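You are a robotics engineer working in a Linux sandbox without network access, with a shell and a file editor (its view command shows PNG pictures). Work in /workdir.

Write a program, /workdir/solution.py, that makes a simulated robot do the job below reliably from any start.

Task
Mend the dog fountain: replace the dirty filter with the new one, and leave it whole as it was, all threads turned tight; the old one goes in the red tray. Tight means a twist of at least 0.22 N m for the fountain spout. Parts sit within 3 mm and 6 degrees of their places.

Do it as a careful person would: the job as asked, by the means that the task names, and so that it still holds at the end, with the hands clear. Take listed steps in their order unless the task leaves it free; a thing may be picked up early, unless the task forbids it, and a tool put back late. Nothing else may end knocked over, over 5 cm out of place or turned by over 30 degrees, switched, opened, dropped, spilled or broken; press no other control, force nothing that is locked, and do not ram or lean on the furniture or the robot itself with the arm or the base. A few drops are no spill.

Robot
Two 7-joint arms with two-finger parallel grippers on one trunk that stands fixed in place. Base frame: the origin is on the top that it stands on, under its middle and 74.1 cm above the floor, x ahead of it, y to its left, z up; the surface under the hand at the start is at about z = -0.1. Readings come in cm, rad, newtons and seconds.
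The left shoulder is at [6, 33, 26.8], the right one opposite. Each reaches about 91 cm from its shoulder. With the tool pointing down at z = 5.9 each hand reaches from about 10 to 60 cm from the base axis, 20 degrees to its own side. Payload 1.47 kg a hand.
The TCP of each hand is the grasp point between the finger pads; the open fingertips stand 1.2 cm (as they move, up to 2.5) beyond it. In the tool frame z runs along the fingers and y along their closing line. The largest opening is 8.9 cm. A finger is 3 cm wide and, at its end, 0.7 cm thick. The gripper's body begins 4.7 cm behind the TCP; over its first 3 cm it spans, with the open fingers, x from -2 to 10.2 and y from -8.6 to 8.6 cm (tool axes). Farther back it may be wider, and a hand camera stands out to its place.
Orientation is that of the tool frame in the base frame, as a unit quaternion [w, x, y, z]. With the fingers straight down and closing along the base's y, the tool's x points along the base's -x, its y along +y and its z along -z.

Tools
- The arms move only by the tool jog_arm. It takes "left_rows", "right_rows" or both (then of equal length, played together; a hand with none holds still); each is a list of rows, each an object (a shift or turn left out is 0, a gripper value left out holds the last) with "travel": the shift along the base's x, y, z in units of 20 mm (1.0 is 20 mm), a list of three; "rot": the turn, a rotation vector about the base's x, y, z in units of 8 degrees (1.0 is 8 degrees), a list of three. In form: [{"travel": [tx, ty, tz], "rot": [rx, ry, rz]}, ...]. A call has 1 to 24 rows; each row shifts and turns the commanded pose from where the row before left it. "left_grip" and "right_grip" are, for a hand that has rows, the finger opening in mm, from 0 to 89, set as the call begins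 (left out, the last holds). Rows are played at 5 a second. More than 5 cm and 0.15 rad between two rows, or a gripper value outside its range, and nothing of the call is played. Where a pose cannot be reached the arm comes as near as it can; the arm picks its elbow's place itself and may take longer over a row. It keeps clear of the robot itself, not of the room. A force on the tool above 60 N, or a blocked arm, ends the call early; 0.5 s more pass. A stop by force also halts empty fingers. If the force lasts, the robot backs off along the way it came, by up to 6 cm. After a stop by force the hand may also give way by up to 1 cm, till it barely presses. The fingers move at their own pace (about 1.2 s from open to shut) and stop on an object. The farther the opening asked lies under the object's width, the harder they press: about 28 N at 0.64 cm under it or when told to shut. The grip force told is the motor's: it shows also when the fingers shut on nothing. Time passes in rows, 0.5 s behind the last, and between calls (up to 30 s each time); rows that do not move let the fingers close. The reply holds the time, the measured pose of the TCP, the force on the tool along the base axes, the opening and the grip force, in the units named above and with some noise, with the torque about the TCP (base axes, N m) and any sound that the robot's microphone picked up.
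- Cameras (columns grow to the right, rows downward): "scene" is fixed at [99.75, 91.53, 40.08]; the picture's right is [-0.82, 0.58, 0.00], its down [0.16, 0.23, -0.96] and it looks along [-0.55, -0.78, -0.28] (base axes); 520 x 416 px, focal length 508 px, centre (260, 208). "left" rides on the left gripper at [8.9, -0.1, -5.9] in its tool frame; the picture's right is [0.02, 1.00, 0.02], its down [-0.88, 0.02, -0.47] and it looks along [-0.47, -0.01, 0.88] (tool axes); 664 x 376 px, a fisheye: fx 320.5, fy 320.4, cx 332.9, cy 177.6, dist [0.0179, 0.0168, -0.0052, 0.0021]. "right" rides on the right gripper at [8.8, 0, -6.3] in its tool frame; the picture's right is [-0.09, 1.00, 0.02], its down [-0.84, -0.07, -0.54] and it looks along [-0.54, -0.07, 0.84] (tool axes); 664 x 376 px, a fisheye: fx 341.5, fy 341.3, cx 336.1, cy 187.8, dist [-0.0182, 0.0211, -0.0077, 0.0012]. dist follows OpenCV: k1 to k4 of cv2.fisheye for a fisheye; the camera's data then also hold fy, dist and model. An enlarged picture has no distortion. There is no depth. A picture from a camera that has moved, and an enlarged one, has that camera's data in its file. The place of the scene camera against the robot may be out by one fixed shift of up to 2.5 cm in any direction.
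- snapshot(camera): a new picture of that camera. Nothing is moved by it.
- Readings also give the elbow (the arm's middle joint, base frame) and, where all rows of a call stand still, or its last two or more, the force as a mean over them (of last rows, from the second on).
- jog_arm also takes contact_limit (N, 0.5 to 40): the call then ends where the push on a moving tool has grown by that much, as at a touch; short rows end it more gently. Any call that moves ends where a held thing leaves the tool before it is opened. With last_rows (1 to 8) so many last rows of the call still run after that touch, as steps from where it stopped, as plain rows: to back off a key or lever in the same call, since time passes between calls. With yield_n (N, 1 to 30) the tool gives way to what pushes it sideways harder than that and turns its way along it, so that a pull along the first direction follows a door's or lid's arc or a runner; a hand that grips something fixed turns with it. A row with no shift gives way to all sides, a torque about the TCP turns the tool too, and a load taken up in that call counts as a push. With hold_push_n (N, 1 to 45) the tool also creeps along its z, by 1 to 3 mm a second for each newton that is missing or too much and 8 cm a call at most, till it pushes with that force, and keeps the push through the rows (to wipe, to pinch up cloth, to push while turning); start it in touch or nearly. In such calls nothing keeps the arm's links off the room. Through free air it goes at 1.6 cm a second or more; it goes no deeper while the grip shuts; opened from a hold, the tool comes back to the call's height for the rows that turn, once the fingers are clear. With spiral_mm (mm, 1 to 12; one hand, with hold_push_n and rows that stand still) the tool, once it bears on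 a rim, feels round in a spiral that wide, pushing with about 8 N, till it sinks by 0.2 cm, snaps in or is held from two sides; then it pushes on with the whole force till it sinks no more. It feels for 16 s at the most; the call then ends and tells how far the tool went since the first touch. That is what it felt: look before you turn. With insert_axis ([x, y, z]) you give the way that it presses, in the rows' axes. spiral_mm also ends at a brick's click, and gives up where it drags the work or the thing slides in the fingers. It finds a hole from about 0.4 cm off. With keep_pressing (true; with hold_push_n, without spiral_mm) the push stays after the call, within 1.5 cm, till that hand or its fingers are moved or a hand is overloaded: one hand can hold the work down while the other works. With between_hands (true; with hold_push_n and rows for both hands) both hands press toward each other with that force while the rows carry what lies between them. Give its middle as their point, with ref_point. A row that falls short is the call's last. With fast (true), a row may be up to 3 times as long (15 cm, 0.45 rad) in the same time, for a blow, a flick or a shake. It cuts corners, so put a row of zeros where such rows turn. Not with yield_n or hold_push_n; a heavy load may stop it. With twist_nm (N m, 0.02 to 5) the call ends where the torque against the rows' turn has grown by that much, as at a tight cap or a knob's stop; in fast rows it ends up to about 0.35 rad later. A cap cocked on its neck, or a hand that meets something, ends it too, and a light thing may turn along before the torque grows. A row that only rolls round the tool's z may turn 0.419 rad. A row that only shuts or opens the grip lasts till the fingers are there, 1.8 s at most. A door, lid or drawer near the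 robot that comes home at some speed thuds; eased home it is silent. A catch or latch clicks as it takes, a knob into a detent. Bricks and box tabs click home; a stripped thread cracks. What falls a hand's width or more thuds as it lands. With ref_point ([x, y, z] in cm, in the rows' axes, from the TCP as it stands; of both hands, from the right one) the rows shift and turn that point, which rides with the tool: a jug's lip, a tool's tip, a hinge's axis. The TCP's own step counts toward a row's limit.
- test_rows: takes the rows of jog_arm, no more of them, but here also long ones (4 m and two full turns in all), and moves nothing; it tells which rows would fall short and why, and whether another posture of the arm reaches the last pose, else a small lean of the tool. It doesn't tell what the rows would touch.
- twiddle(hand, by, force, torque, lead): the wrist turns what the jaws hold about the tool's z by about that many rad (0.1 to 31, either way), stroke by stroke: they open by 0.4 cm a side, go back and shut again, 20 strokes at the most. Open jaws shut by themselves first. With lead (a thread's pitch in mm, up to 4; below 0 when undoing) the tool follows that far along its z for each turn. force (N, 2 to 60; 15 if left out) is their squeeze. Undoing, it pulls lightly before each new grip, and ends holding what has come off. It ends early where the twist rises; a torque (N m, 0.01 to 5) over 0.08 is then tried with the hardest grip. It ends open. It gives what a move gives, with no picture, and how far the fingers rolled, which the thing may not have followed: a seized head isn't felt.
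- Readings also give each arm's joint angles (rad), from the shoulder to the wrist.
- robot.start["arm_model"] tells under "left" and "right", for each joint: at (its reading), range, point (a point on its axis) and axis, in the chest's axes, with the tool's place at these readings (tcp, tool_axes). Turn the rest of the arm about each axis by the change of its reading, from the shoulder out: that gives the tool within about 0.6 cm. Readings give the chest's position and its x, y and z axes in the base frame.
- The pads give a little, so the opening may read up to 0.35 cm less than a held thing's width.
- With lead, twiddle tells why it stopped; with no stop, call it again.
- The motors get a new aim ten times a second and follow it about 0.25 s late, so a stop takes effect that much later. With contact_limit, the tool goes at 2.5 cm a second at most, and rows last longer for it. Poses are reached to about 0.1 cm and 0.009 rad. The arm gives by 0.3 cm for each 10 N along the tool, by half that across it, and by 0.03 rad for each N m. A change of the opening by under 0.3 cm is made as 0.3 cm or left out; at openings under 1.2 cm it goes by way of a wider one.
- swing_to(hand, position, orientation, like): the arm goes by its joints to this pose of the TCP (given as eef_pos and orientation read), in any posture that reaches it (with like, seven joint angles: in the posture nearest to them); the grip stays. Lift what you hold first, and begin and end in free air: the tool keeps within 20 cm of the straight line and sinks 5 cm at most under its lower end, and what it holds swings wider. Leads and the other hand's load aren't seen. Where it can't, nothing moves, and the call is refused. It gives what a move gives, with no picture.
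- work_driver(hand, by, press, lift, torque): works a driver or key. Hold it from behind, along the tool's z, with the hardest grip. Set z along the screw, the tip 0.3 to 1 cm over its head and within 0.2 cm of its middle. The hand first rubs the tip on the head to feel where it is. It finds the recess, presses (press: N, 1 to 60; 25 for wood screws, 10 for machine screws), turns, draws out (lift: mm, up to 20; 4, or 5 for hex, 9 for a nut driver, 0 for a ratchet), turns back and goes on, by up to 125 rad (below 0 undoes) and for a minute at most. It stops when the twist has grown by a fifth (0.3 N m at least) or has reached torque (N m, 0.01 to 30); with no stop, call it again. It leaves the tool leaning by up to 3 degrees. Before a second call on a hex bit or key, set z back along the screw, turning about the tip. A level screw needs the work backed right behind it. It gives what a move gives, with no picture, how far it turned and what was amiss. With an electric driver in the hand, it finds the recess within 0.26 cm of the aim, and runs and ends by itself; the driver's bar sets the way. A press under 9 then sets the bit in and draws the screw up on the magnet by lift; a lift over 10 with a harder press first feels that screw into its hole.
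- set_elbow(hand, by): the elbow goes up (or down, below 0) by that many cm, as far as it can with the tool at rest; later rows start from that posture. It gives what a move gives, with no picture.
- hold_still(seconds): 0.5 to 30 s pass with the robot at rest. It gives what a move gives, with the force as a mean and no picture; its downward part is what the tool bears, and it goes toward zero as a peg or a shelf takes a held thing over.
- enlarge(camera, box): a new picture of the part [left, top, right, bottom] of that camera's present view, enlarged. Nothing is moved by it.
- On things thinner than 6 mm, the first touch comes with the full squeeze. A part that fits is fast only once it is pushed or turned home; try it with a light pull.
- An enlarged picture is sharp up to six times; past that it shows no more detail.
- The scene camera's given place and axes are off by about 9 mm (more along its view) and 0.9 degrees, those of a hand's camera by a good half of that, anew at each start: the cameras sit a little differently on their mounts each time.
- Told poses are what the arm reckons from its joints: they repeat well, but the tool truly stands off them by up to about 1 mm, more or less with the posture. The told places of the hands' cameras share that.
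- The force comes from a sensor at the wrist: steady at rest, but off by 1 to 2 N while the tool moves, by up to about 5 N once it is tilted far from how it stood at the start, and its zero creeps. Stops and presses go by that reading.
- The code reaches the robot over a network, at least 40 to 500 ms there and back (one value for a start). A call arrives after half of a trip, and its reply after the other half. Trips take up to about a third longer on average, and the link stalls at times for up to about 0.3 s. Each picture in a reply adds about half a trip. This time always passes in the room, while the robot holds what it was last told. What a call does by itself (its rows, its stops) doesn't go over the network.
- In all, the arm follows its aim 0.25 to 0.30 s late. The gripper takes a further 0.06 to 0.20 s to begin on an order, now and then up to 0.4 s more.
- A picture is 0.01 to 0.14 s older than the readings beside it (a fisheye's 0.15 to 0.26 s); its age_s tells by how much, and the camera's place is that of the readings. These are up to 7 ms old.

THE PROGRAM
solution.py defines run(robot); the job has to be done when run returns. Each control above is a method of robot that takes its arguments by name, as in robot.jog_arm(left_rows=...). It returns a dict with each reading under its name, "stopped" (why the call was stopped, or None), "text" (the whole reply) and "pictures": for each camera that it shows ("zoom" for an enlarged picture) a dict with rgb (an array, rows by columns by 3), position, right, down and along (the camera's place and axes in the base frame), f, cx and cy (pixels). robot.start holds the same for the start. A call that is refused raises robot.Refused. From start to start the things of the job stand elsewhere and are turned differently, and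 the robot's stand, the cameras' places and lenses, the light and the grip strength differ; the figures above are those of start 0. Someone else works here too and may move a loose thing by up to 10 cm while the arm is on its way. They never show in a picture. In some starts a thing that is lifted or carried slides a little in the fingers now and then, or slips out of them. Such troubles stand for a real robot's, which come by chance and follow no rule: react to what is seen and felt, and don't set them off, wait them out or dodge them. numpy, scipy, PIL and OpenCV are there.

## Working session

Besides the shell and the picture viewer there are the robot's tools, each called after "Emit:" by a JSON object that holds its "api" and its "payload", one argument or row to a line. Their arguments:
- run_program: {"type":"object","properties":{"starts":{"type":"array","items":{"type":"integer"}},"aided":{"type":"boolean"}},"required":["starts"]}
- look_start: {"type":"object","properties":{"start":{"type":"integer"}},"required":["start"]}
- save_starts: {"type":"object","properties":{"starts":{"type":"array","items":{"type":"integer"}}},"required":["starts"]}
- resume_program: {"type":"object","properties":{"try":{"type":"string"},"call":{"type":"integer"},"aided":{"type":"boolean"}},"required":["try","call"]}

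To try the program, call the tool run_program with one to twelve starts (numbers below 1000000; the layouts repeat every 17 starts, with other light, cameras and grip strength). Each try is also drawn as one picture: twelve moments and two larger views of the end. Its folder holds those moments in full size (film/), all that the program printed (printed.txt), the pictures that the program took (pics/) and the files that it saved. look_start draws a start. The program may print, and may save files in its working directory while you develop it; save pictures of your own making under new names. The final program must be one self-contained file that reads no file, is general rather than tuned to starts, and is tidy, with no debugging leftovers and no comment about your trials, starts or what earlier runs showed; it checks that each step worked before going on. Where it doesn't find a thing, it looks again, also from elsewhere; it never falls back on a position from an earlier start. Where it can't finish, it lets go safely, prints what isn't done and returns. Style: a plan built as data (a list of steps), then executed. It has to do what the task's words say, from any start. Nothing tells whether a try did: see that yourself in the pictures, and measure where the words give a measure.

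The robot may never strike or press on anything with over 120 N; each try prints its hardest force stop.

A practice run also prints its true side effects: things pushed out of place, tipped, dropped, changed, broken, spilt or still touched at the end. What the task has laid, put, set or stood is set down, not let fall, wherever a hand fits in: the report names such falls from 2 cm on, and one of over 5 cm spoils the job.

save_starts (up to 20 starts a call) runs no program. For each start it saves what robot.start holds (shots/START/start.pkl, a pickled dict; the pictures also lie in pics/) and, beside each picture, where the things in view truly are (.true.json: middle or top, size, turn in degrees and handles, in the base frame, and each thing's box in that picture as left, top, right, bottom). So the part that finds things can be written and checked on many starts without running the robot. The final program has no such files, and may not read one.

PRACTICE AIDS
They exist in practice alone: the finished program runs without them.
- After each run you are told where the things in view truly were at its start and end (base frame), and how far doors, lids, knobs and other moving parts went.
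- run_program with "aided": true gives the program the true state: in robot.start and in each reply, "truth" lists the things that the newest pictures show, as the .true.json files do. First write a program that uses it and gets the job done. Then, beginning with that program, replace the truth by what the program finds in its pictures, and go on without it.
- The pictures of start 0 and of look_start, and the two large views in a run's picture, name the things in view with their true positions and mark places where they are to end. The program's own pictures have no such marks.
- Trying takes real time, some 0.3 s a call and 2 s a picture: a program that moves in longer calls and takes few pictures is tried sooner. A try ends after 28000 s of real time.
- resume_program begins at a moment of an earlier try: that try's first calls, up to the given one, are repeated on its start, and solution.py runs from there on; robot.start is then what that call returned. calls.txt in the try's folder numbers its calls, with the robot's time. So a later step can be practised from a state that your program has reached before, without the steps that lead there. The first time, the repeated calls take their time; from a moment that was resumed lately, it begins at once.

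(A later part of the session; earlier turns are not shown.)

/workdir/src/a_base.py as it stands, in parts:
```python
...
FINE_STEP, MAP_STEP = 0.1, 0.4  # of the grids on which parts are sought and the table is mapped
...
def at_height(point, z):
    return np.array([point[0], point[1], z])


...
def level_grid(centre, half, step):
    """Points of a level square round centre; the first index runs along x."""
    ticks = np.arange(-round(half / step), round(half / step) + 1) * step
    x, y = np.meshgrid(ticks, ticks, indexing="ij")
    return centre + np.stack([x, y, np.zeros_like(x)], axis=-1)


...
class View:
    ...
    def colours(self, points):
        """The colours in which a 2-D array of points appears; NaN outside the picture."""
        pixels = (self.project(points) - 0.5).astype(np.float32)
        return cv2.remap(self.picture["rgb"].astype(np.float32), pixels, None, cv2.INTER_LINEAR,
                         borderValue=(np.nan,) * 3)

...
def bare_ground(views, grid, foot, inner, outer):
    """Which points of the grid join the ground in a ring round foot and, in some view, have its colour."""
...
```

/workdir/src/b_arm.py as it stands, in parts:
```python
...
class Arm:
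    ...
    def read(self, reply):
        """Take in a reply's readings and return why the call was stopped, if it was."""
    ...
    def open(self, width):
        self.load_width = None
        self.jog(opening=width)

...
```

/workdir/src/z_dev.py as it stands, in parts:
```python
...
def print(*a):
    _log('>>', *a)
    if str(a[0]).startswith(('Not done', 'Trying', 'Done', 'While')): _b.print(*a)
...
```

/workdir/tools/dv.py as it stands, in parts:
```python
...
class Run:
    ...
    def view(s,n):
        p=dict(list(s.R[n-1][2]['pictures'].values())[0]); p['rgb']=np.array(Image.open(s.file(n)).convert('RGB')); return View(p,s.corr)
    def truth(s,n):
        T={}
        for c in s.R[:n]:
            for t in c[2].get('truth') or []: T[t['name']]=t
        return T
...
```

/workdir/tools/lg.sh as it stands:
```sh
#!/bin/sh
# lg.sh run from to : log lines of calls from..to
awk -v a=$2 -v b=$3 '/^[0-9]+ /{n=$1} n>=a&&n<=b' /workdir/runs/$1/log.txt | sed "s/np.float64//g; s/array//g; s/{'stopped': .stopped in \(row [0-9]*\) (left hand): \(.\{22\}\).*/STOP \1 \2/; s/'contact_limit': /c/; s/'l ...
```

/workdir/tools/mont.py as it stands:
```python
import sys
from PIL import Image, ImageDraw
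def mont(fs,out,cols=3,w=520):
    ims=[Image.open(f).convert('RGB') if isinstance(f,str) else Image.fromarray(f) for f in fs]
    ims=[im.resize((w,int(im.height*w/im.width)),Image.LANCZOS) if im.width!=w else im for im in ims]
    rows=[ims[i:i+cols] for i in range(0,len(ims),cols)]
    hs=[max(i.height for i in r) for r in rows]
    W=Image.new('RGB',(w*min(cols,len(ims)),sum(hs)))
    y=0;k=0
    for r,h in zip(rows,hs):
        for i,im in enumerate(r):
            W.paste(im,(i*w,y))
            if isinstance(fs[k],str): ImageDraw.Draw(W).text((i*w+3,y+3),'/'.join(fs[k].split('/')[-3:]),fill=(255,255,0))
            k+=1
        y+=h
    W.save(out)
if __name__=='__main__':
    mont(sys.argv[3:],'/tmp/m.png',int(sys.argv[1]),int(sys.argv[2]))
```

```bash
cd /workdir && sed -n 1,330p src/c_job.py
```

```text
# --------------------------------------------------------------------- job

# Poses from which the table is searched: distance and bearing from the left shoulder, height, tilt.
LOOKOUTS = [(42, -0.25, 38, 0.2), (68, -0.25, 34, 0.55), (32, -0.8, 36, 0.0), (52, 0.1, 38, 0.3)]
# Poses round the spout that gauge the camera: outward, leftward, upward, yaw and tilt in degrees.
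GAUGE_POSES = [(-5, 0, 16, 0, 20), (0, 0, 7, -60, 0), (0, 0, 8, 30, 0), (0, 0, 6, 120, 0),
               (0, 0, 2.2, 0, 0), (-3, 0, 4.5, 0, 40), (-3, 6, 13, 0, 5)]
STANDBY = np.array([32.0, -17.0, 43.0])  # of the right hand
STROKE = 120 * DEG
FARTHEST = 85.5  # from the left shoulder, of what the fingers reach well on the table
THREAD = 0.7  # how far over its seat the spout stands when it is just undone


def rim_tool(yaw):
    """Axes of the right tool when its fingers straddle the bowl's rim."""
    return tool(yaw, 15 * DEG, -90 * DEG)


@dataclass
class Grip:
    """How a part sits in the left hand."""
    part: Part
    top: np.ndarray  # in tool axes
    tilt: float      # of the tool, when the part stands upright


class Job:
    """What is known about the work, and the steps that change it."""

    def __init__(self, robot):
        self.left, self.right = Arm(robot, "left"), Arm(robot, "right")
        self.parts, self.scale = PARTS, 1.0
        self.foot = ZERO                # the fountain's axis, on the table
        self.pile = None                # height of the uppermost part's top over the table
        self.on_stem = {"dirty filter", "cage", "dish", "spout"}
        self.paired = False             # whether the cage clings to the dish
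        self.grid = self.bare = None    # a map of the table, and where it is bare
        self.red_tray = None
        self.tops = {}                  # where the top of each loose part was last known to be
        self.berths = {}                # free places on the table, set aside for parts
        self.pushes_back = []           # sweeps that bring a drawn tray back to its place
        self.at_work = None             # the part last handled
        self.grip = None
        self.steadied = False           # whether the right hand is at the bowl

    # ---- moving about

    def on_axis(self, height):
        return self.foot + height * UP

    def overhead(self, point):
        """A point, raised if need be till the hand and its load would clear the fountain."""
        clear = 26 if self.grip and self.grip.part.name == "dish" else 22
        return at_height(point, max(point[2], self.foot[2] + clear * self.scale))

    def travel(self, pos, rot, **options):
        """Bring the left tool to a pose by a way that leads over the fountain."""
        arm = self.left
        if level_distance(pos, arm.pos) > 3:
            start, end = self.overhead(arm.pos), self.overhead(pos)
            way = [(start, arm.rot), (end, rot)]
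            if abs(bearing(end) - bearing(start)) > 30 * DEG:
                span = level_distance(np.array([start, end]), SHOULDER["left"]).mean()
                bend = SHOULDER["left"] + span * heading((bearing(start) + bearing(end)) / 2)
                way.insert(1, (at_height(bend, max(start[2], end[2])), rot))
            for point, axes in way:
                if min(np.linalg.norm(point - arm.pos), np.linalg.norm(point - pos)) > 0.5:
                    arm.move(within_reach(point, axes), axes)
        arm.move(pos, rot, **options)

    def look_at(self, point, distance, rot=None, high=0.0):
        """A view of a point from that far off, in which it lies the angle high above the middle."""
        arm = self.left
        for tilt in np.arange(0, 70, 5) * DEG:
            axes = tool(bearing(point), tilt) if rot is None else rot
            camera = arm.camera(ZERO, axes)
            pos = point - distance * camera.axes @ (0, -np.sin(high), np.cos(high)) - camera.eye
            if in_reach(pos, axes):
                break
        self.travel(within_reach(self.overhead(pos), axes), axes)
        if abs(arm.joints[2]) > 0.4 or arm.joints[5] < 0:  # the elbow has wandered or the wrist has flipped
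            arm.swing(arm.pos, arm.rot, arm.joints[6])
        return arm.look()

    def lookouts(self, first=None):
        """Views of a place, if one is given, and then of the whole work area, taken one by one."""
        if first is not None:
            yield self.look_at(first, 32)
            yield self.look_at(first, 36, tool(bearing(first) - 50 * DEG, 25 * DEG))
        for span, angle, height, tilt in LOOKOUTS:
            self.travel(at_height(SHOULDER["left"] + span * heading(angle), height), tool(angle, tilt))
            yield self.left.look()

    def raise_hands(self):
        span, angle, height, tilt = LOOKOUTS[0]
        self.right.move(at_height(self.right.pos, STANDBY[2]))
        self.right.swing(STANDBY, rim_tool(bearing(STANDBY, "right")), 90 * DEG)
        self.left.move(within_reach(at_height(self.left.pos, height), self.left.rot))
        self.left.swing(at_height(SHOULDER["left"] + span * heading(angle), height), tool(angle, tilt))

    # ---- finding things

    def find_fountain(self):
        """Find the yellow spout that has the bowl's rim round it, and measure both."""
        spout = PARTS["spout"]
        for view in self.lookouts():
            for top in find_tops(view, spout, spout.seat):
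                rim = fit_circle(view, at_height(top, RIM_HEIGHT), RIM_RADIUS, 1.6, give=0.14, wall=RIM_WIDTH)
                if rim.support > 0.45:
                    return self.measure_bowl(*self.gauge_camera(top))
        raise Failed("the fountain is nowhere to be seen")

    def gauge_camera(self, top):
        """Sight the spout from all round to learn the camera's true mount; return its top and wide views."""
        arm, outward = self.left, bearing(top)
        sightings, wide = [], []
        for out, aside, up, yaw, tilt in GAUGE_POSES:
            pos = top + out * heading(outward) + aside * heading(outward + 90 * DEG) + up * UP
            arm.move(pos, tool(outward + yaw * DEG, tilt * DEG))
            view = arm.zoom(top, 3.5)
            hole = find_hole(view, PARTS["spout"], top)
            if hole is None:
                raise Failed("the spout is no longer where it was seen")
            sightings.append((view, hole.centre))
            if len(sightings) > 1:
                top, miss = intersect([(view.eye, point) for view, point in sightings])
                if miss > 2:
                    raise Failed("the spout has moved")
            if up > 7:
                wide.append(arm.look())

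        def misses(unknown):
            gaps = []
            for told, point in sightings:
                true, ray = View(told.picture, unknown[:6]), (point - told.eye) @ told.axes
                gaps.append(np.cross((unknown[6:] - true.eye) @ true.axes, ray / np.linalg.norm(ray)))
            return np.r_[np.ravel(gaps), 0.05 * unknown[:3], 2.5 * unknown[3:6]]

        fit = least_squares(misses, np.r_[arm.correction, top])
        if np.abs(fit.fun[:-6]).max() > 0.08:
            raise Failed("the sightings of the spout disagree")
        arm.correction = fit.x[:6]
        return fit.x[6:], [View(view.picture, arm.correction) for view in wide]

    def measure_bowl(self, top, views):
        """Take the fountain's size and the table's height from views of the rim round the spout."""
        guess = top - (PARTS["spout"].seat - RIM_HEIGHT) * UP
        rims = [(view.eye, fit_circle(view, guess, RIM_RADIUS, 1.2, wall=RIM_WIDTH)) for view in views]
        centre, miss = intersect([(eye, rim.centre) for eye, rim in rims] + [(top, guess)])
        if miss > 0.2:
            raise Failed("the sightings of the bowl disagree")
        radii = [rim.radius * (eye[2] - centre[2]) / (eye[2] - guess[2]) for eye, rim in rims]
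        self.scale = np.median(radii) / RIM_RADIUS
        self.parts = {name: part.scaled(self.scale) for name, part in PARTS.items()}
        self.foot = centre - RIM_HEIGHT * self.scale * UP
        self.pile = top[2] - self.foot[2]

    def sight_bowl(self, view):
        """Update the fountain's place from a view of its rim; tell whether the rim was seen."""
        radius, wall = RIM_RADIUS * self.scale, RIM_WIDTH * self.scale
        known = self.on_axis(RIM_HEIGHT * self.scale)
        step = 0.3
        grid = level_grid(known, 30, step)
        blue = view.colours(grid) @ BLUE
        contrast = np.nan_to_num(ring_mean(blue, (radius - 2) / step, radius / step)
                                 - ring_mean(blue, radius / step, (radius + 2) / step))
        for guess in (known, best_point(grid, contrast)):
            rim = fit_circle(view, guess, radius, 1.0, give=0.0005, wall=wall)
            if rim.support > 0.3:
                self.foot = at_height(rim.centre, self.foot[2])
                return True
        return False

    def stem_tool(self):
        """Axes of the left tool over the stem; a tilted hand comes from the side, to keep its wrist bent."""
        tilt = self.grip.tilt if self.grip else 0.0
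        return tool(bearing(self.foot) - 2 * max(tilt, 0), tilt)

    def find_bowl(self):
        """Look at the bowl from above till it is seen where it was expected."""
        for distance in (29, 29, 40, 29, 45, 29):
            expected = self.foot
            rim = self.on_axis(RIM_HEIGHT * self.scale)
            view = self.look_at(rim, distance * self.scale, self.stem_tool(), 8 * DEG)
            if self.sight_bowl(view) and level_distance(self.foot, expected) < 1:
                return
        raise Failed("the bowl's rim can't be made out")

    def find_red_tray(self):
        """Look at the red tray, past what the hand holds, till it is seen where it was expected."""
        for _ in range(4):
            expected, way = self.red_tray, self.foot - self.red_tray
            view = self.look_at(expected, 40, tool(np.arctan2(way[1], way[0]), -20 * DEG), 15 * DEG)
            self.red_tray = find_tray(view, expected[2])
            if self.red_tray is None:
                self.red_tray = expected
                self.red_tray = self.search_red_tray(self.lookouts())
            elif level_distance(self.red_tray, expected) < 2:
                return
        raise Failed("the red tray can't be made out")

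    def search_red_tray(self, views):
        for view in views:
            middle = find_tray(view, self.foot[2] + 2.5)
            if middle is not None:
                return middle
        raise Failed("the red tray is nowhere to be seen")

    def find_part(self, part):
        """The top of a loose part, looked for where it was last and then all over the table."""
        known = self.tops.get(part.name)
        z = self.foot[2] + part.height if known is None else known[2]
        for view in self.lookouts(known):
            for near in find_tops(view, part, z):
                found = find_top(self.left.zoom(near, 3.2), part, near)
                if found and found[0][2] > self.foot[2] + part.height - 2:
                    self.tops[part.name] = view.slide(found[0], z) if abs(found[0][2] - z) < 2 else found[0]
                    return self.tops[part.name]
        raise Failed(f"the {part.name} is nowhere to be seen")

    def sight_top(self, part, near):
        """The place and the lean of a part's top that should be near a point."""
        found = find_top(self.left.zoom(near, 3.2), part, near)
        if not found or np.linalg.norm(found[0] - near) > 3:
            raise Failed(f"the {part.name} is no longer where it was")
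        return found

    # ---- room on the table

    def survey(self):
        """Map the bare table, find the red tray and the new filter, and set places aside for parts."""
        views = list(self.lookouts())
        radius, new = RIM_RADIUS * self.scale, self.parts["new filter"]
        self.grid = level_grid(self.foot, 50, MAP_STEP)
        self.bare = bare_ground(views[:3], self.grid, self.foot, radius + 3, radius + 10)
        self.red_tray = self.search_red_tray(views)
        for top in find_tops(views[1], new, self.foot[2] + TRAY_FLOOR + new.height)[:1]:
            self.tops[new.name] = top
        for name in ("dish", "spout", "cage"):
            self.choose_berth(self.parts[name])

    def room(self, part):
        """For each point of the table's map, how far off the nearest edge or thing but that part is."""
        room = ndimage.distance_transform_edt(np.pad(self.bare, 1))[1:-1, 1:-1] * MAP_STEP
        room = np.minimum(room, level_distance(self.grid, self.foot) - RIM_RADIUS * self.scale)
        for name, place in {**self.berths, **self.tops}.items():
            if name != part.name:
                room = np.minimum(room, level_distance(self.grid, place) - self.parts[name].span)
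        return room

    def choose_berth(self, part):
        """Set a roomy place aside for a part, near the fountain and out of the right hand's way."""
        span, way = level_distance(self.grid, SHOULDER["left"]), level_distance(self.grid, self.foot)
        pinch = self.foot - RIM_RADIUS * self.scale * heading(bearing(self.foot, "right"))
        room = np.minimum(self.room(part), level_distance(self.grid, pinch) - 4)
        unfit = (span < 22.5) | (span > 66) | (way > 36)
        score = np.minimum(room, max(part.span + 4, 9)) - 0.05 * way - 100 * unfit
        self.berths[part.name] = best_point(self.grid, score)

    def hand_at(self, part, place, tilt):
        """Axes of the left tool at a part's place; an upright hand is turned to where it has most room."""
        if abs(tilt) > 3 * DEG:
            return tool(bearing(place), tilt)
        room, finger = self.room(part), part.radius + 1.5
        outline = np.array([(9, 0, 0), (3, 7, 0), (3, -7, 0), (0, finger, 0), (0, -finger, 0)])

        def merit(turn):
            rot = tool(bearing(place) + turn, tilt)
            spare = [room.flat[level_distance(self.grid, spot).argmin()] for spot in place + outline @ rot.T]
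            return np.minimum(spare, (4, 0, 0, 2, 2)).sum() - abs(turn) + 100 * in_reach(place, rot)

        return tool(bearing(place) + max(np.arange(-135, 136, 15) * DEG, key=merit), tilt)

    # ---- the right hand

    def steady_bowl(self):
        """Pinch the bowl's rim with the right hand, so that the fountain can't turn or lift."""
        arm = self.right

        def approach(back, **options):
            yaw = bearing(self.foot, "right")
            wall = self.on_axis(RIM_HEIGHT * self.scale) - (RIM_RADIUS - 0.3) * self.scale * heading(yaw)
            arm.move(wall - back * rim_tool(yaw)[:, 2], rim_tool(yaw), **options)

        self.find_bowl()
        self.steadied = True
        approach(30, opening=2.5)
        approach(12)
        self.find_bowl()
        approach(5)
        approach(0.6, step=0.5, contact_limit=5)
        arm.close_on(0.9, 0.5)
        self.find_bowl()

    def free_bowl(self):
        arm = self.right
        if self.steadied:
            arm.open(2.5)
            arm.move(arm.pos - (STANDBY[2] - 5 - arm.pos[2]) * arm.rot[:, 2])
            arm.swing(STANDBY, rim_tool(bearing(STANDBY, "right")), 90 * DEG)
            self.steadied = False

    # ---- taking parts

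    def take(self, part):
        """Get a part into the left hand from wherever it is."""
        if self.grip and self.grip.part != part:
            self.put_down()
        self.at_work = part
        if self.grip:
            return
        if part.name not in self.on_stem:
            self.pick_up(part)
            return
        top = self.unscrew(part) if part.name == "spout" else self.lift_off(part)
        self.grip = Grip(part, top, 0.0)
        self.on_stem.remove(part.name)
        self.free_bowl()

    def reach_round(self, part, height, rot):
        """Bring the open fingers down round a part on the stem, as far as the stem's tip lets them."""
        arm = self.left
        self.travel(self.on_axis(max(height, STEM_HEIGHT * self.scale) + 3.5), rot, opening=2 * part.radius + 1.4)
        arm.head_for(self.on_axis(height + part.above), rot, step=0.5, contact_limit=4)
        if arm.pos[2] > self.foot[2] + height + 1.4:
            raise Failed(f"the fingers don't get round the {part.name}")
        arm.move(at_height(self.foot, arm.pos[2] + 0.1), rot)
```

```bash
cd /workdir && sed -n 331,800p src/c_job.py
```

```text
    def unscrew(self, spout):
        """Undo the spout till a light pull lifts it; return its top in tool axes."""
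        arm = self.left
        self.steady_bowl()
        start = tool(bearing(self.foot, "right") - STROKE / 2)
        self.reach_round(spout, self.pile, start)
        rise = PITCH * STROKE / (2 * np.pi)
        for _ in range(24):
            unloaded = arm.force[2]
            arm.close_on(2 * spout.radius)
            arm.jog(rise * UP, STROKE * UP, arc=0.21)
            self.pile = min(self.pile + rise, spout.seat + THREAD)
            arm.jog(0.25 * UP, rest=2)
            if unloaded - arm.force[2] < 2.5 and not arm.touch(3.5 * UP, 6):
                return spout.above * UP
            arm.open(2 * spout.radius + 1.2)
            arm.move(self.on_axis(self.pile + spout.above), start, arc=0.3)
        raise Failed("the spout does not come off its thread")

    def lift_off(self, part):
        """Draw a part up off the stem, with the bowl held if it sits tight; return its top in tool axes."""
        arm, cage = self.left, self.parts["cage"]
        way = STEM_HEIGHT * self.scale + 1 - (cage.seat - cage.height)
        snug = part.name == "dirty filter"
        if not snug:
            self.find_bowl()
            self.reach_round(part, part.seat, tool(bearing(self.foot)))
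            start = arm.pos
            arm.close_on(2 * part.radius)
            if not arm.touch(way * UP, 6, step=0.5):
                return (self.on_axis(part.seat) - start) @ arm.rot
            arm.land(start[2], part.push)
            self.let_go()
        self.steady_bowl()
        self.reach_round(part, part.seat, tool(bearing(self.foot, "right")))
        start = arm.pos
        above = start[2] - self.foot[2] - part.seat
        arm.close_on(2 * part.radius)
        stuck = arm.touch(above * UP, 30, step=0.2)
        if not snug:
            self.free_bowl()
        elif above > 0.5:  # the stem's tip allowed only a shallow grip: take a deeper one
            arm.open(2 * part.radius + 1)
            arm.move(start)
            arm.close_on(2 * part.radius)
            above = part.above
        if stuck or arm.touch(way * UP, 25 if snug else 6, step=0.5):
            raise Failed(f"the {part.name} sticks on the stem")
        return above * UP

    def grip_pose(self, part, top):
        """Place, axes and tilt of the left tool for taking a standing part."""
        point, lead = top + part.above * UP, 1.9
        tilt = least_tilt(point, lead)
        return point - lead * np.sin(tilt) * heading(bearing(top)), self.hand_at(part, point, tilt), tilt

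    def pick_up(self, part):
        """Take a loose part, sighting it anew on the way down."""
        arm = self.left
        top = self.find_part(part)
        if level_distance(top, SHOULDER["left"]) > FARTHEST + 1.3:
            self.draw_tray(top)
            top = self.find_part(part)
        pos, rot, _ = self.grip_pose(part, top)
        self.travel(within_reach(pos + 7 * UP, rot), rot, opening=2 * part.radius + 2.2)
        top, _ = self.sight_top(part, top)
        pos, rot, tilt = self.grip_pose(part, top)
        arm.move(pos, rot, exact=True, step=0.5, contact_limit=5)
        if np.linalg.norm(self.sight_top(part, top)[0] - top) > 0.6:
            raise Failed(f"the {part.name} has moved")
        arm.close_on(2 * part.radius)
        self.grip = Grip(part, (top - arm.pos) @ arm.rot, tilt)
        del self.tops[part.name]
        if part.name == "dish" and top[2] < self.foot[2] + part.height + 2:
            self.paired = False
        arm.move(within_reach(arm.pos + 4 * UP, rot))

    # ---- a tray that stands too far off

    def rake(self, start, end):
        """Sweep the shut fingertips along the ground, to slide a tray by its rim."""
        arm = self.left
        rot = tool(bearing(start), max(least_tilt(point + 3 * UP) for point in (start, end)))
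        corner = rot @ (-1.5, 0, fingertip(0))
        self.travel(within_reach(start - corner + 8 * UP, rot), rot, opening=0)
        arm.move(start - corner + 1.5 * UP)
        if not arm.touch(-2.5 * UP, 3, step=0.2):
            raise Failed("the fingers met no ground")
        arm.jog(0.1 * UP)
        arm.touch(end - start, 20)
        arm.move(within_reach(arm.pos + 8 * UP, rot))
        arm.open(7)

    def draw_tray(self, top):
        """Draw the tray on which a part stands toward the arm, till the part is in reach."""
        outward = heading(bearing(top))
        foot = at_height(top, self.foot[2] + TRAY_FLOOR)
        grid = level_grid(foot, 24, MAP_STEP)
        floor = bare_ground([self.look_at(top, 32)], grid, foot, 4, 6)
        along, aside = (grid - foot) @ outward, (grid - foot) @ np.cross(UP, outward)
        fit = ((ndimage.distance_transform_edt(floor) * MAP_STEP > 2.2) & (np.abs(aside) > 6)
               & (level_distance(grid, SHOULDER["left"]) < FARTHEST))
        if not fit.any():
            raise Failed("the tray is out of reach")
        spot = best_point(grid, 100 * fit - np.abs(aside - aside[floor].mean()) - 0.3 * along)
        lane = floor & (np.abs((grid - spot) @ np.cross(UP, outward)) < 0.5)
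        edge = spot + ((grid - spot) @ outward)[lane].min() * outward
        pull = level_distance(top, SHOULDER["left"]) - FARTHEST
        self.rake(spot, edge - pull * outward)
        edge = at_height(edge, self.foot[2])
        self.pushes_back.append((edge - (pull + 5.5) * outward, edge - 3.2 * outward))

    def return_tray(self):
        while self.pushes_back:
            self.rake(*self.pushes_back[-1])
            self.pushes_back.pop()

    # ---- putting parts down

    def check_grip(self):
        """See how the held part now sits in the fingers; the tool has to stand at the grip's tilt."""
        arm, grip = self.left, self.grip
        expected = arm.pos + arm.rot @ grip.top
        view = arm.zoom(expected, 3.2)
        found = find_top(view, grip.part, expected)
        if found and np.linalg.norm(found[0] - expected) < 1.5:
            top, lean = found
            grip.top = (top - view.eye + arm.camera().eye - arm.pos) @ arm.rot
            grip.tilt = np.arcsin(arm.rot[2, 0]) + lean

    def let_go(self):
        """Open the left fingers and draw them back."""
        arm, self.grip = self.left, None
        arm.open(arm.width + 1.6)
        arm.move(within_reach(arm.pos + 7 * UP, arm.rot))

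    def set_down(self, place):
        """Lower the held part onto a place, and let it go once it stands there."""
        arm, grip = self.left, self.grip
        part = grip.part
        props = [self.parts["cage"].height, 0.0] if part.name == "dish" else [0.0]
        top = place + (part.height + props[0]) * UP
        rot = self.hand_at(part, top, grip.tilt if grip.tilt > 10 * DEG else least_tilt(top))
        self.travel(within_reach(top + 6 * UP - rot @ grip.top, rot), rot)
        self.check_grip()
        for prop in props:
            high = arm.land(place[2] + prop + part.height - (rot @ grip.top)[2], 3)
            if high > -0.6:
                break
        if not -0.6 < high < 1.0:
            raise Failed(f"the {part.name} finds no level place to stand")
        self.tops[part.name] = arm.pos + arm.rot @ grip.top
        if part.name == "dish":
            self.paired = prop > 0
        self.let_go()

    def put_down(self):
        """Stand whatever is held on a free place."""
        if self.grip:
            self.choose_berth(self.grip.part)
            self.set_down(self.berths[self.grip.part.name])

    def lay_aside(self, name):
        """Take a part off the fountain and stand it on the table."""
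        if name == "cage" and self.paired:
            self.on_stem.discard(name)
            return
        part = self.parts[name]
        self.take(part)
        try:
            self.set_down(self.berths[name])
        except Failed:
            self.bare[level_distance(self.grid, self.berths[name]) < 1] = False
            self.choose_berth(part)
            raise

    def discard(self, name):
        """Take a part off the fountain and stand it in the red tray."""
        self.take(self.parts[name])
        self.find_red_tray()
        self.set_down(at_height(self.red_tray, self.foot[2] + TRAY_FLOOR))
        self.find_red_tray()
        if level_distance(self.red_tray, self.tops[name]) > 3.5:
            raise Failed(f"the {name} is not in the red tray")

    # ---- building the fountain up

    def put_on_stem(self):
        """Thread the held part onto the stem and lower it till it bears."""
        arm, grip = self.left, self.grip
        part = grip.part
        depth = part.height + (self.parts["cage"].height if part.name == "dish" and self.paired else 0)
        stem = STEM_HEIGHT * self.scale
        self.find_bowl()
        self.travel(self.on_axis(stem + depth + 2) - self.stem_tool() @ grip.top, self.stem_tool())
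        self.check_grip()
        offset = self.stem_tool() @ grip.top
        arm.move(self.on_axis(stem + depth + 0.5) - offset, self.stem_tool(), exact=True)
        entered = self.foot[2] + stem + (0 if part.name == "cage" else part.height) - 0.8 - offset[2]
        if not arm.push_down(entered, 7, step=0.15):
            arm.jog(rest=2, hold_push_n=10, spiral_mm=3, insert_axis=[0, 0, -1])
            if arm.pos[2] > entered + 0.15:
                raise Failed(f"the {part.name} does not find the stem")
        rest = part.seat + (THREAD if part.name == "spout" else 0)
        high = arm.land(self.foot[2] + rest - offset[2], part.push)
        if high < -0.65 or (high > 1.5 and part.name != "new filter"):
            raise Failed(f"the {part.name} does not come to rest at its height")
        self.on_stem.add(part.name)
        self.let_go()

    def feel_top(self, part):
        """Press down along the stem with the fingertips; return how far over a part's seat they bear."""
        opening = part.radius + 0.5
        seat = part.seat + fingertip(opening)
        self.find_bowl()
        self.travel(self.on_axis(STEM_HEIGHT * self.scale + 9), self.stem_tool(), opening=opening)
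        high = self.left.land(self.foot[2] + seat, part.push)
        self.pile = part.seat + high
        self.let_go()
        return high

    def fit(self, name):
        """Put a part on the fountain, and make sure that it sits at its height."""
        if name == "cage" and self.paired:
            return
        part = self.parts[name]
        if name not in self.on_stem:
            self.take(part)
            if name == "dish" and not self.paired and "cage" not in self.on_stem:
                self.lay_aside(name)
                self.fit("cage")
                self.take(part)
            self.put_on_stem()
        high = self.feel_top(part)
        if not -0.35 < high < 0.35 + (THREAD if name == "spout" else 0):
            raise Failed(f"the {name} sits {high:.1f} cm off its height")

    def tighten(self, name):
        """Screw the spout down till it resists a twist well above what counts as tight."""
        arm, spout = self.left, self.parts[name]
        if name not in self.on_stem:
            self.fit(name)
        self.steady_bowl()
        start = tool(bearing(self.foot, "right") + STROKE / 2)
        self.reach_round(spout, self.pile, start)

        def resists(angle, twist, arc):
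            sink = PITCH * angle / (2 * np.pi)
            arm.move(self.on_axis(self.pile + 0.1), start, arc=0.3)
            arm.close_on(2 * spout.radius)
            stopped = arm.jog(-2.5 * sink * UP, -angle * UP, arc=arc, twist_nm=twist)
            arm.open(2 * spout.radius + 1.2)
            self.pile = max(self.pile - sink, spout.seat)
            return "torque" in (stopped or "")

        tight = any(resists(STROKE, 0.28, 0.14) for _ in range(20))
        resists(70 * DEG, 0.42, 0.055)
        tight = tight and any(resists(40 * DEG, 0.3, 0.03) for _ in range(3))
        arm.move(arm.pos + 4 * UP)
        self.pile = self.sight_top(spout, self.on_axis(spout.seat))[0][2] - self.foot[2]
        if self.pile > spout.seat + 0.35:
            self.free_bowl()
            self.take(spout)
            raise Failed("the spout's thread did not take")
        if not tight:
            raise Failed("the spout is not tight")
        self.free_bowl()

    # ---- mishaps

    def recover(self):
        """Get both hands clear after a mishap, and find out whether the part at work is on the stem."""
        arm, part = self.left, self.at_work
        spot = arm.pos
        if not (self.grip and arm.load_width):
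            if self.grip:
                self.tops[part.name] = at_height(spot, self.foot[2] + part.height)
            self.grip = None
            arm.open(max(arm.width + 1.2, 4))
        arm.head_for(within_reach(self.overhead(spot), arm.rot), step=0.5, contact_limit=8)
        self.free_bowl()
        if part and not self.grip and level_distance(spot, self.foot) < 3:
            if self.feel_top(part) > -0.35:
                self.on_stem.add(part.name)
                self.tops.pop(part.name, None)
            else:
                self.on_stem.discard(part.name)
                self.tops.setdefault(part.name, self.on_axis(part.height))

    def give_up(self):
        """Put down what is held and take the hands away, as far as that can be done."""
        for action in (self.recover, self.put_down, self.raise_hands):
            try:
                action()
            except (Failed, self.left.robot.Refused) as trouble:
                print(f"While letting go: {trouble}")


PLAN = [
    ("raise the hands", Job.raise_hands),
    ("find the fountain", Job.find_fountain),
    ("survey the table", Job.survey),
    ("unscrew the spout", Job.lay_aside, "spout"),
    ("take the dish off", Job.lay_aside, "dish"),
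    ("take the cage off", Job.lay_aside, "cage"),
    ("put the dirty filter in the red tray", Job.discard, "dirty filter"),
    ("fit the new filter", Job.fit, "new filter"),
    ("put its tray back in place", Job.return_tray),
    ("fit the cage", Job.fit, "cage"),
    ("fit the dish", Job.fit, "dish"),
    ("fit the spout", Job.fit, "spout"),
    ("screw the spout tight", Job.tighten, "spout"),
    ("take the hands away", Job.raise_hands),
]
ATTEMPTS = 5


def run(robot):
    job = Job(robot)
    for index, (wording, action, *arguments) in enumerate(PLAN):
        for attempt in range(ATTEMPTS):
            try:
                if attempt:
                    job.recover()
                action(job, *arguments)
                break
            except (Failed, robot.Refused) as trouble:
                print(f"Trying to {wording}: {trouble}")
        else:
            job.give_up()
            print("Not done:", "; ".join(step[0] for step in PLAN[index:]))
            return
    print("Done: the new filter is in, the spout is tight and the old filter is in the red tray.")
```

```bash
cd /workdir && ls runs | tail -8; grep -n "== return_tray\|== rake\|== draw_tray\|>> Try" runs/025_start46/log.txt | head -30; tools/lg.sh 025_start46 236 290 q | cut -c1-200
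```

```text
021_start48
022_start43
023_start46
024_start46
025_start35
025_start42
025_start46
025_start47
304:      == draw_tray
307:        == rake
335:>> Trying to fit the new filter: the part slipped out of the fingers
349:      == draw_tray
352:        == rake
437:== return_tray
438:  == rake
447:>> Trying to put its tray back in place: the left hand can't get to its place
454:== return_tray
455:  == rake
461:>> Trying to put its tray back in place: the left hand can't get to its place
467:== return_tray
468:  == rake
474:>> Trying to put its tray back in place: the left hand can't get to its place
480:== return_tray
481:  == rake
487:>> Trying to put its tray back in place: the left hand can't get to its place
493:== return_tray
494:  == rake
500:>> Trying to put its tray back in place: the left hand can't get to its place
236 465.6 jog l {c7} [54.22 17.31 17.17] F [0.1 0.4 0.3] w 5.0 q [-0.2  0.2  0.3  2.   0.7  1.1 -2. ] STOP row 9 the force on the tool 
      T new filter [54.1 16.1 14.9] 0 -52.0 [13.0 16.9]
237 467.1 jog l {'hold_push_n': 7 'insert_axis': [0 0 -1]} [54.28 17.28 17.17] F [-0.5 0.1 6.8] w 5.0 q [-0.2  0.2  0.3  2.   0.7  1.1 -2. ] 
238 484.1 jog l {'hold_push_n': 10 'spiral_mm': 3 'insert_axis': [0 0 -1]} [54.51 17.39 16.55] F [-0.9 1.6 7.1] w 5.0 q [-0.2  0.3  0.3  2.   0.7  1.  -2.1] {'the left to
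      T fountain bowl [54.4 16.3 6.4] 0 169.0 [-0.4 13.2]
      T new filter [54.4 16.2 14.3] 1 -52.0 [12.4 16.3]
239 489.1 jog l {c12} [54.57 17.37 8.75] F [-1.2 1.4 9.5] w 5.0 q [-0.2  0.4  0.3  2.   0.7  0.9 -2.2] 
      T new filter [54.4 16.2 6.5] 1 -54.0 [4.6 8.5]
240 492.7 jog l {c12} [54.67 17.36 7.95] F [-1.3 1.4 0.4] w 5.0 q [-0.2  0.4  0.3  2.   0.7  0.9 -2.2] STOP row 14 the force on the tool 
      T new filter [54.5 16.2 5.8] 0 -54.0 [3.8 7.7]
241 494.1 jog l {'hold_push_n': 12 'insert_axis': [0 0 -1]} [54.89 17.26 7.93] F [-2.3 0.9 13.3] w 5.0 q [-0.2  0.4  0.3  2.   0.7  0.9 -2.2] 
      T fountain bowl [54.7 16.1 6.4] 0 169.0 [-0.4 13.2]
      T new filter [54.7 16.1 5.8] 0 -54.0 [3.8 7.7]
    == let_go
242 496.0 jog l {g66.0} [54.87 17.27 7.92] F [-0.3 0.7 -0.2] w 6.65 q [-0.2  0.4  0.3  2.   0.7  0.9 -2.2] 
243 497.8 jog l  [54.68 17.34 14.26] F [-0.2 0.5 -0.4] w 6.65 q [-0.2  0.3  0.3  2.   0.7  1.  -2.1] 
  == feel_top new filter
    == find_bowl
244 499.6 jog l  [54.67 17.32 22.99] F [-0.3 0.3 -0.3] w 6.65 q [-0.3  0.2  0.3  1.9  0.7  1.2 -2. ] 
245 503.1 jog l  [54.9 13.43 28.05] F [0.1 0.1 -0.3] w 6.65 q [ 0.   0.2  0.4  1.7 -0.1  1.3  0.1] 
246 snapshot {'camera': 'left'}
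   foot [54.71 16.14 -0.42] scale 1.063 corr 
247 505.4 jog l {g31.05} [54.74 16.09 22.18] F [0.1 0.2 0.0] w 3.12 q [ 0.   0.2  0.3  1.9 -0.1  1.1  0. ] 
248 511.0 jog l {c12} [54.75 16.04 12.54] F [0.1 -0.2 0.1] w 3.12 q [ 0.   0.3  0.3  2.  -0.1  0.9  0.1] 
249 512.8 jog l {c12} [54.73 16.01 10.56] F [0.2 -0.2 0.0] w 3.12 q [ 0.   0.3  0.3  2.  -0.1  0.8  0.1] 
250 516.2 jog l {c12} [54.88 15.97 10.18] F [0.3 0.1 0.9] w 3.12 q [ 0.   0.3  0.3  2.  -0.1  0.8  0.1] STOP row 11 the force on the tool 
      T fountain bowl [54.9 16.0 6.4] 0 169.0 [-0.4 13.2]
      T new filter [54.9 16.0 5.8] 0 -54.0 [3.8 7.7]
251 517.6 jog l {'hold_push_n': 12 'insert_axis': [0 0 -1]} [54.95 15.96 10.16] F [-2.2 0.6 12.8] w 3.15 q [ 0.   0.3  0.3  2.  -0.1  0.8  0.1] 
      T fountain bowl [55.1 16.0 6.4] 0 169.0 [-0.4 13.2]
      T new filter [55.1 16.0 5.8] 0 -54.0 [3.8 7.7]
    == let_go
252 519.9 jog l {g47.5} [54.92 15.96 10.17] F [0.1 0.0 -0.1] w 4.72 q [ 0.   0.3  0.3  2.  -0.1  0.8  0.1] 
253 521.7 jog l  [54.73 16.06 16.37] F [0.1 0.2 0.0] w 4.72 q [ 0.   0.2  0.3  2.  -0.1  1.   0.1] 
>> feel_top 0.04
== return_tray
  == rake
254 523.5 jog l  [54.73 16.04 23.0] F [0.3 0.2 -0.5] w 4.72 q [ 0.   0.2  0.3  1.8 -0.1  1.2  0. ] 
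255 526.1 jog l  [75.38 16.64 23.01] F [-0.1 0.2 -0.2] w 4.72 q [ 0.1  0.9  0.2  0.7 -0.2  1.4  0.1] 
256 528.4 jog l {g0.0} [75.83 16.46 10.09] F [0.3 0.0 -0.1] w 0.0 q [ 0.1  1.   0.2  1.  -0.2  1.1  0.1] 
257 530.2 jog l  [75.79 16.44 3.65] F [-0.2 -0.1 -0.2] w 0.0 q [ 0.1  1.   0.2  1.  -0.2  1.   0.1] 
258 533.0 jog l {c3} [75.79 16.42 2.19] F [0.3 0.2 0.3] w 0.0 q [ 0.1  1.1  0.2  1.  -0.2  0.9  0.1] STOP row 10 the force on the tool 
259 534.0 jog l  [75.79 16.42 2.25] F [0.1 0.1 -0.2] w 0.0 q [ 0.1  1.1  0.2  1.  -0.2  0.9  0.1] 
260 536.9 jog l {c20} [78.89 15.34 2.32] F [0.1 0.0 -0.2] w 0.0 q [ 0.2  1.4  0.2  0.4 -0.2  1.2  0. ] 
      T green parts tray [92.8 8.0 0.2] 0 -177.0 [-0.4 0.7]
>> Trying to put its tray back in place: the left hand can't get to its place
== recover
261 538.5 jog l {g40.0} [78.87 15.35 2.29] F [-0.4 -0.3 -0.4] w 4.0 q [ 0.2  1.4  0.2  0.4 -0.2  1.2  0. ] 
      T green parts tray [93.1 8.2 0.2] 0 -179.0 [-0.4 0.7]
262 544.1 jog l {c8} [76.72 15.8 13.84] F [0.3 0.1 -0.3] w 4.0 q [ 0.2  1.   0.2  0.8 -0.2  1.2  0.1] 
263 548.7 jog l {c8} [74.99 16.2 22.96] F [-0.2 0.1 -0.5] w 4.0 q [ 0.2  0.9  0.2  0.7 -0.1  1.4  0.1] 
  == free_bowl
== return_tray
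  == rake
264 551.0 jog l {g0.0} [75.86 16.47 10.07] F [0.2 0.1 -0.3] w 0.0 q [ 0.1  1.   0.2  1.  -0.1  1.1  0.1] 
265 552.8 jog l  [75.86 16.42 3.67] F [0.3 0.1 -0.4] w 0.0 q [ 0.2  1.   0.1  1.  -0.1  1.   0.1] 
266 555.6 jog l {c3} [75.86 16.43 2.18] F [-0.1 0.2 0.3] w 0.0 q [ 0.2  1.1  0.1  1.  -0.2  0.9  0.1] STOP row 10 the force on the tool 
267 556.7 jog l  [75.88 16.44 2.28] F [0.2 0.2 -0.4] w 0.0 q [ 0.2  1.1  0.1  1.  -0.2  0.9  0.1] 
268 559.5 jog l {c20} [78.93 15.37 2.22] F [0.2 0.1 -0.3] w 0.0 q [ 0.2  1.4  0.1  0.4 -0.1  1.2  0. ] 
>> Trying to put its tray back in place: the left hand can't get to its place
== recover
269 561.3 jog l {g40.0} [78.93 15.35 2.26] F [-0.2 -0.1 -0.3] w 4.0 q [ 0.2  1.4  0.1  0.4 -0.1  1.2  0. ] 
270 566.9 jog l {c8} [76.94 15.82 13.73] F [0.2 -0.4 -0.2] w 4.0 q [ 0.2  1.   0.1  0.8 -0.1  1.2  0. ] 
271 571.6 jog l {c8} [75.49 16.18 22.91] F [0.3 0.4 -0.3] w 4.0 q [ 0.2  1.   0.1  0.6 -0.1  1.4  0. ] 
  == free_bowl
== return_tray
  == rake
272 573.8 jog l {g0.0} [75.84 16.49 10.13] F [0.2 0.0 -0.1] w 0.0 q [ 0.2  1.   0.1  1.  -0.1  1.1  0. ] 
273 575.6 jog l  [75.82 16.42 3.67] F [0.4 0.1 -0.2] w 0.0 q [ 0.2  1.   0.1  1.  -0.1  1.   0. ] 
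274 578.5 jog l {c3} [75.85 16.44 2.19] F [0.2 -0.1 0.2] w 0.0 q [ 0.2  1.1  0.1  1.  -0.1  0.9  0. ] STOP row 10 the force on the tool 
275 579.5 jog l  [75.83 16.42 2.31] F [0.0 -0.2 0.0] w 0.0 q [ 0.2  1.1  0.1  1.  -0.1  0.9  0. ] 
276 582.8 jog l {c20} [78.9 15.34 2.25] F [0.4 0.4 0.0] w 0.0 q [ 0.2  1.4  0.1  0.3 -0.1  1.3  0. ] 
>> Trying to put its tray back in place: the left hand can't get to its place
== recover
277 584.6 jog l {g40.0} [78.9 15.36 2.24] F [0.2 0.2 -0.2] w 4.0 q [ 0.2  1.5  0.1  0.3 -0.1  1.3  0. ] 
278 590.3 jog l {c8} [77.01 15.88 13.84] F [0.3 0.2 -0.5] w 4.0 q [ 0.2  1.   0.1  0.8 -0.1  1.2  0. ] 
279 594.9 jog l {c8} [75.5 16.22 22.87] F [0.1 0.2 -0.2] w 4.0 q [ 0.2  0.9  0.1  0.6 -0.1  1.4  0. ] 
  == free_bowl
== return_tray
  == rake
280 597.1 jog l {g0.0} [75.77 16.49 10.19] F [0.1 0.4 0.2] w 0.0 q [ 0.2  1.   0.1  1.  -0.1  1.1  0. ] 
281 598.9 jog l  [75.89 16.45 3.63] F [0.2 0.0 -0.6] w 0.0 q [ 0.2  1.   0.1  1.  -0.1  1.   0. ] 
282 601.7 jog l {c3} [75.87 16.44 2.17] F [-0.1 0.2 0.6] w 0.0 q [ 0.2  1.1  0.1  1.  -0.1  0.9  0. ] STOP row 10 the force on the tool 
283 602.8 jog l  [75.88 16.44 2.29] F [0.0 0.1 -0.2] w 0.0 q [ 0.2  1.1  0.1  1.  -0.1  0.9  0. ] 
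284 605.6 jog l {c20} [78.81 15.39 2.21] F [0.0 0.0 -0.2] w 0.0 q [ 0.2  1.4  0.1  0.4 -0.1  1.2  0. ] 
>> Trying to put its tray back in place: the left hand can't get to its place
== recover
285 607.2 jog l {g40.0} [78.83 15.39 2.29] F [0.1 0.1 -0.1] w 4.0 q [ 0.2  1.4  0.1  0.4 -0.1  1.2  0. ] 
286 612.8 jog l {c8} [76.71 15.83 13.82] F [0.0 0.2 -0.3] w 4.0 q [ 0.2  1.   0.   0.8 -0.   1.2  0. ] 
287 617.6 jog l {c8} [74.97 16.3 22.94] F [0.1 -0.3 -0.2] w 4.0 q [ 0.2  0.9  0.   0.7 -0.   1.4  0. ] 
  == free_bowl
== return_tray
  == rake
288 619.9 jog l {g0.0} [75.8 16.48 10.09] F [0.3 -0.1 -0.3] w 0.0 q [ 0.2  1.   0.   1.  -0.   1.1  0. ] 
289 621.7 jog l  [75.84 16.4 3.61] F [0.4 -0.1 -0.3] w 0.0 q [ 0.2  1.   0.   1.  -0.   1.   0. ] 
290 624.5 jog l {c3} [75.86 16.4 2.18] F [-0.3 0.4 0.4] w 0.0 q [ 0.2  1.1  0.   1.  -0.   0.9  0. ] STOP row 10 the force on the tool 
```

```bash
cd /workdir && sed -n 296,385p runs/025_start46/log.txt | sed "s/np.float64//g; s/array//g; s/{'stopped': .stopped in \(row [0-9]*\) (left hand): \(.\{22\}\).*/STOP \1 \2/; s/'contact_limit': /c/; s/'left_grip': /g/; s/ Mz [-0-9.]*//; s/, / /g; s/ q \[[^]]*\]//" | cut -c1-150; grep -n "green" runs/025_start46/log.txt | head -3
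```

```text
== fit new filter
  == take new filter
    == pick_up new filter
      == find_part new filter
174 356.0 jog l  [81.09 5.19 24.8] F [0.3 -0.3 -0.3] w 6.75 
175 snapshot {'camera': 'left'}
176 enlarge {'camera': 'left'}
>> find_part [88.48  5.46  3.81]
      == draw_tray
177 358.6 jog l  [80.89 5.35 24.63] F [0.3 -0.5 -0.1] w 6.75 
178 snapshot {'camera': 'left'}
        == rake
179 360.9 jog l  [84.89 13.03 23.02] F [0.4 -0.2 -0.1] w 6.75 
180 363.1 jog l {g0.0} [86.15 12.66 10.75] F [0.2 -0.1 0.1] w 0.0 
181 365.0 jog l  [86.2 12.61 4.39] F [0.4 -0.7 0.0] w 0.0 
182 367.9 jog l {c3} [86.24 12.61 2.83] F [-0.3 0.0 0.6] w 0.0 STOP row 11 the force on the tool 
183 368.9 jog l  [86.23 12.61 2.92] F [0.0 -0.3 -0.2] w 0.0 
184 372.4 jog l {c20} [81.4 14.22 2.94] F [0.3 -0.4 -0.1] w 0.0 
185 374.2 jog l  [81.41 14.14 10.97] F [0.4 -0.4 -0.5] w 0.0 
186 376.2 jog l {g70.0} [81.41 14.15 10.92] F [0.4 -0.4 -0.3] w 7.05 
      == find_part new filter
187 378.4 jog l  [81.36 14.17 23.04] F [0.1 -0.5 -0.4] w 7.05 
188 380.3 jog l  [80.99 5.33 24.59] F [0.1 -0.6 -0.4] w 7.05 
189 snapshot {'camera': 'left'}
190 enlarge {'camera': 'left'}
>> find_part [88.49  5.45  3.81]
191 383.5 jog l  [87.27 5.92 23.05] F [0.4 -0.9 -0.3] w 7.05 
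192 385.7 jog l {g74.11} [87.24 5.89 11.0] F [0.5 -0.8 -0.2] w 7.45 
      == sight_top new filter
193 enlarge {'camera': 'left'}
>> sight_top [88.48  5.48  3.86] 0.0
194 390.3 jog l {c5} [87.2 5.86 3.91] F [0.4 -0.7 -0.3] w 7.45 
195 391.8 jog l  [87.33 5.88 4.14] F [0.3 -0.7 0.0] w 7.45 
      == sight_top new filter
196 enlarge {'camera': 'left'}
>> sight_top [88.49  5.52  3.8 ] 0.0
197 394.6 jog l {g0.0} [87.34 5.91 4.15] F [0.0 -0.8 0.1] w 5.08 
198 396.2 jog l  [87.36 5.94 8.16] F [0.1 -0.6 -0.2] w 3.05 STOP row 4 the held thing left th
      T new filter [88.4 5.6 1.9] 0 25.0 [0.0 3.8]
>> Trying to fit the new filter: the part slipped out of the fingers
== recover
199 398.0 jog l {g42.5} [87.37 5.94 8.15] F [0.3 -0.5 -0.2] w 4.25 
200 403.6 jog l {c8} [87.36 5.93 19.91] F [0.4 -0.3 -0.2] w 4.25 
201 405.7 jog l {c8} [87.35 5.98 22.83] F [0.3 -0.4 -0.3] w 4.25 
  == free_bowl
== fit new filter
  == take new filter
    == pick_up new filter
      == find_part new filter
202 407.5 jog l  [81.52 5.24 24.83] F [0.5 -0.5 -0.1] w 4.25 
203 snapshot {'camera': 'left'}
204 enlarge {'camera': 'left'}
>> find_part [88.43  5.62  3.41]
      == draw_tray
205 410.1 jog l  [80.91 5.53 24.32] F [0.3 -0.2 -0.4] w 4.25 
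206 snapshot {'camera': 'left'}
        == rake
207 412.4 jog l  [83.78 13.58 22.92] F [0.4 -0.6 -0.3] w 4.25 
208 414.7 jog l {g0.0} [85.4 13.24 10.83] F [0.1 -0.2 -0.2] w 0.0 
209 416.5 jog l  [85.49 13.11 4.32] F [0.1 -0.4 -0.5] w 0.0 
210 419.4 jog l {c3} [85.51 13.13 2.8] F [-0.3 -0.3 0.6] w 0.0 STOP row 10 the force on the tool 
211 420.4 jog l  [85.51 13.11 2.91] F [0.2 -0.2 -0.3] w 0.0 
212 424.2 jog l {c20} [80.31 14.85 3.26] F [3.4 -1.2 1.8] w 0.0 
      T new filter [87.9 5.7 1.9] 0 26.0 [0.0 3.8]
      T green parts tray [91.7 8.2 0.2] 0 -176.0 [-0.4 0.7]
213 426.1 jog l  [80.11 14.93 10.96] F [0.3 -0.1 -0.2] w 0.0 
214 428.1 jog l {g70.0} [80.11 14.93 10.91] F [0.1 0.0 -0.2] w 7.05 
      == find_part new filter
215 430.3 jog l  [80.11 14.91 23.06] F [0.2 -0.5 -0.3] w 7.05 
216 432.3 jog l  [80.89 5.51 24.17] F [0.4 -0.1 -0.4] w 7.05 
217 snapshot {'camera': 'left'}
218 enlarge {'camera': 'left'}
>> find_part [87.94  5.68  3.41]
219 435.3 jog l  [86.72 6.08 23.01] F [0.4 -0.6 -0.2] w 7.05 
220 437.6 jog l {g74.11} [86.81 6.11 10.6] F [0.3 -0.8 0.0] w 7.45 
      == sight_top new filter
221 enlarge {'camera': 'left'}
>> sight_top [87.89  5.72  3.84] 0.0
222 441.7 jog l {c5} [86.78 6.09 3.96] F [0.5 -0.2 -0.1] w 7.45 
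223 443.1 jog l  [86.79 6.08 4.12] F [0.3 -0.5 -0.5] w 7.45 
      == sight_top new filter
224 enlarge {'camera': 'left'}
>> sight_top [87.89  5.75  3.82] 0.0
225 445.9 jog l {g0.0} [86.8 6.1 4.13] F [0.0 -0.4 -0.2] w 5.0 
226 447.5 jog l  [86.73 6.12 8.09] F [0.1 -0.5 -0.8] w 5.0 
      T new filter [87.8 5.7 5.8] 0 26.0 [3.9 7.8]
  == put_on_stem
    == find_bowl
227 449.8 jog l  [86.47 6.19 22.99] F [0.1 -0.5 -0.9] w 5.0 
      T new filter [87.6 5.8 20.7] 0 26.0 [18.8 22.7]
23:      T green parts tray [92.2, 8.1, 0.2] 0 -176.0 [-0.4, 0.7]
360:      T green parts tray [91.7, 8.2, 0.2] 0 -176.0 [-0.4, 0.7]
446:      T green parts tray [92.8, 8.0, 0.2] 0 -177.0 [-0.4, 0.7]
```

```bash
cd /workdir && cat > /tmp/t1.py <<'E'
exec(open('/workdir/tools/dv.py').read())
R=Run('025_start46')
v=R.view(178)
top=np.array([88.48,5.46,3.81]); foot=at_height(top,R.foot[2]+0.4)
grid=level_grid(foot,24,MAP_STEP)
floor=bare_ground([v],grid,foot,4,6)
g2=level_grid(foot,24,0.1)
im=np.nan_to_num(v.colours(g2)).astype(np.uint8)
m=cv2.resize(floor.astype(np.uint8),im.shape[:2],interpolation=cv2.INTER_NEAREST)
cs,_=cv2.findContours(m,cv2.RETR_LIST,cv2.CHAIN_APPROX_NONE)
im2=im.copy(); cv2.drawContours(im2,cs,-1,(255,0,255),1)
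for p in ([86.24,12.61],[81.4,14.22],[80.31,14.85]):
    q=(np.array(p)-g2[0,0,:2])/0.1
    cv2.circle(im2,(int(q[1]),int(q[0])),3,(255,255,0),-1)
Image.fromarray(np.hstack([im2[::-1,::-1],cv2.resize(v.picture['rgb'],(850,481))])).save('/tmp/a.png')
print(R.truth(178)['green parts tray'])
E
python3 /tmp/t1.py
```

```text
{'name': 'green parts tray', 'centre': [92.2, 8.1, 0.2], 'size': [23.4, 25.2, 1.1], 'yaw': -176.0, 'tilt': 0, 'foot_top_z': [-0.4, 0.7]}
```

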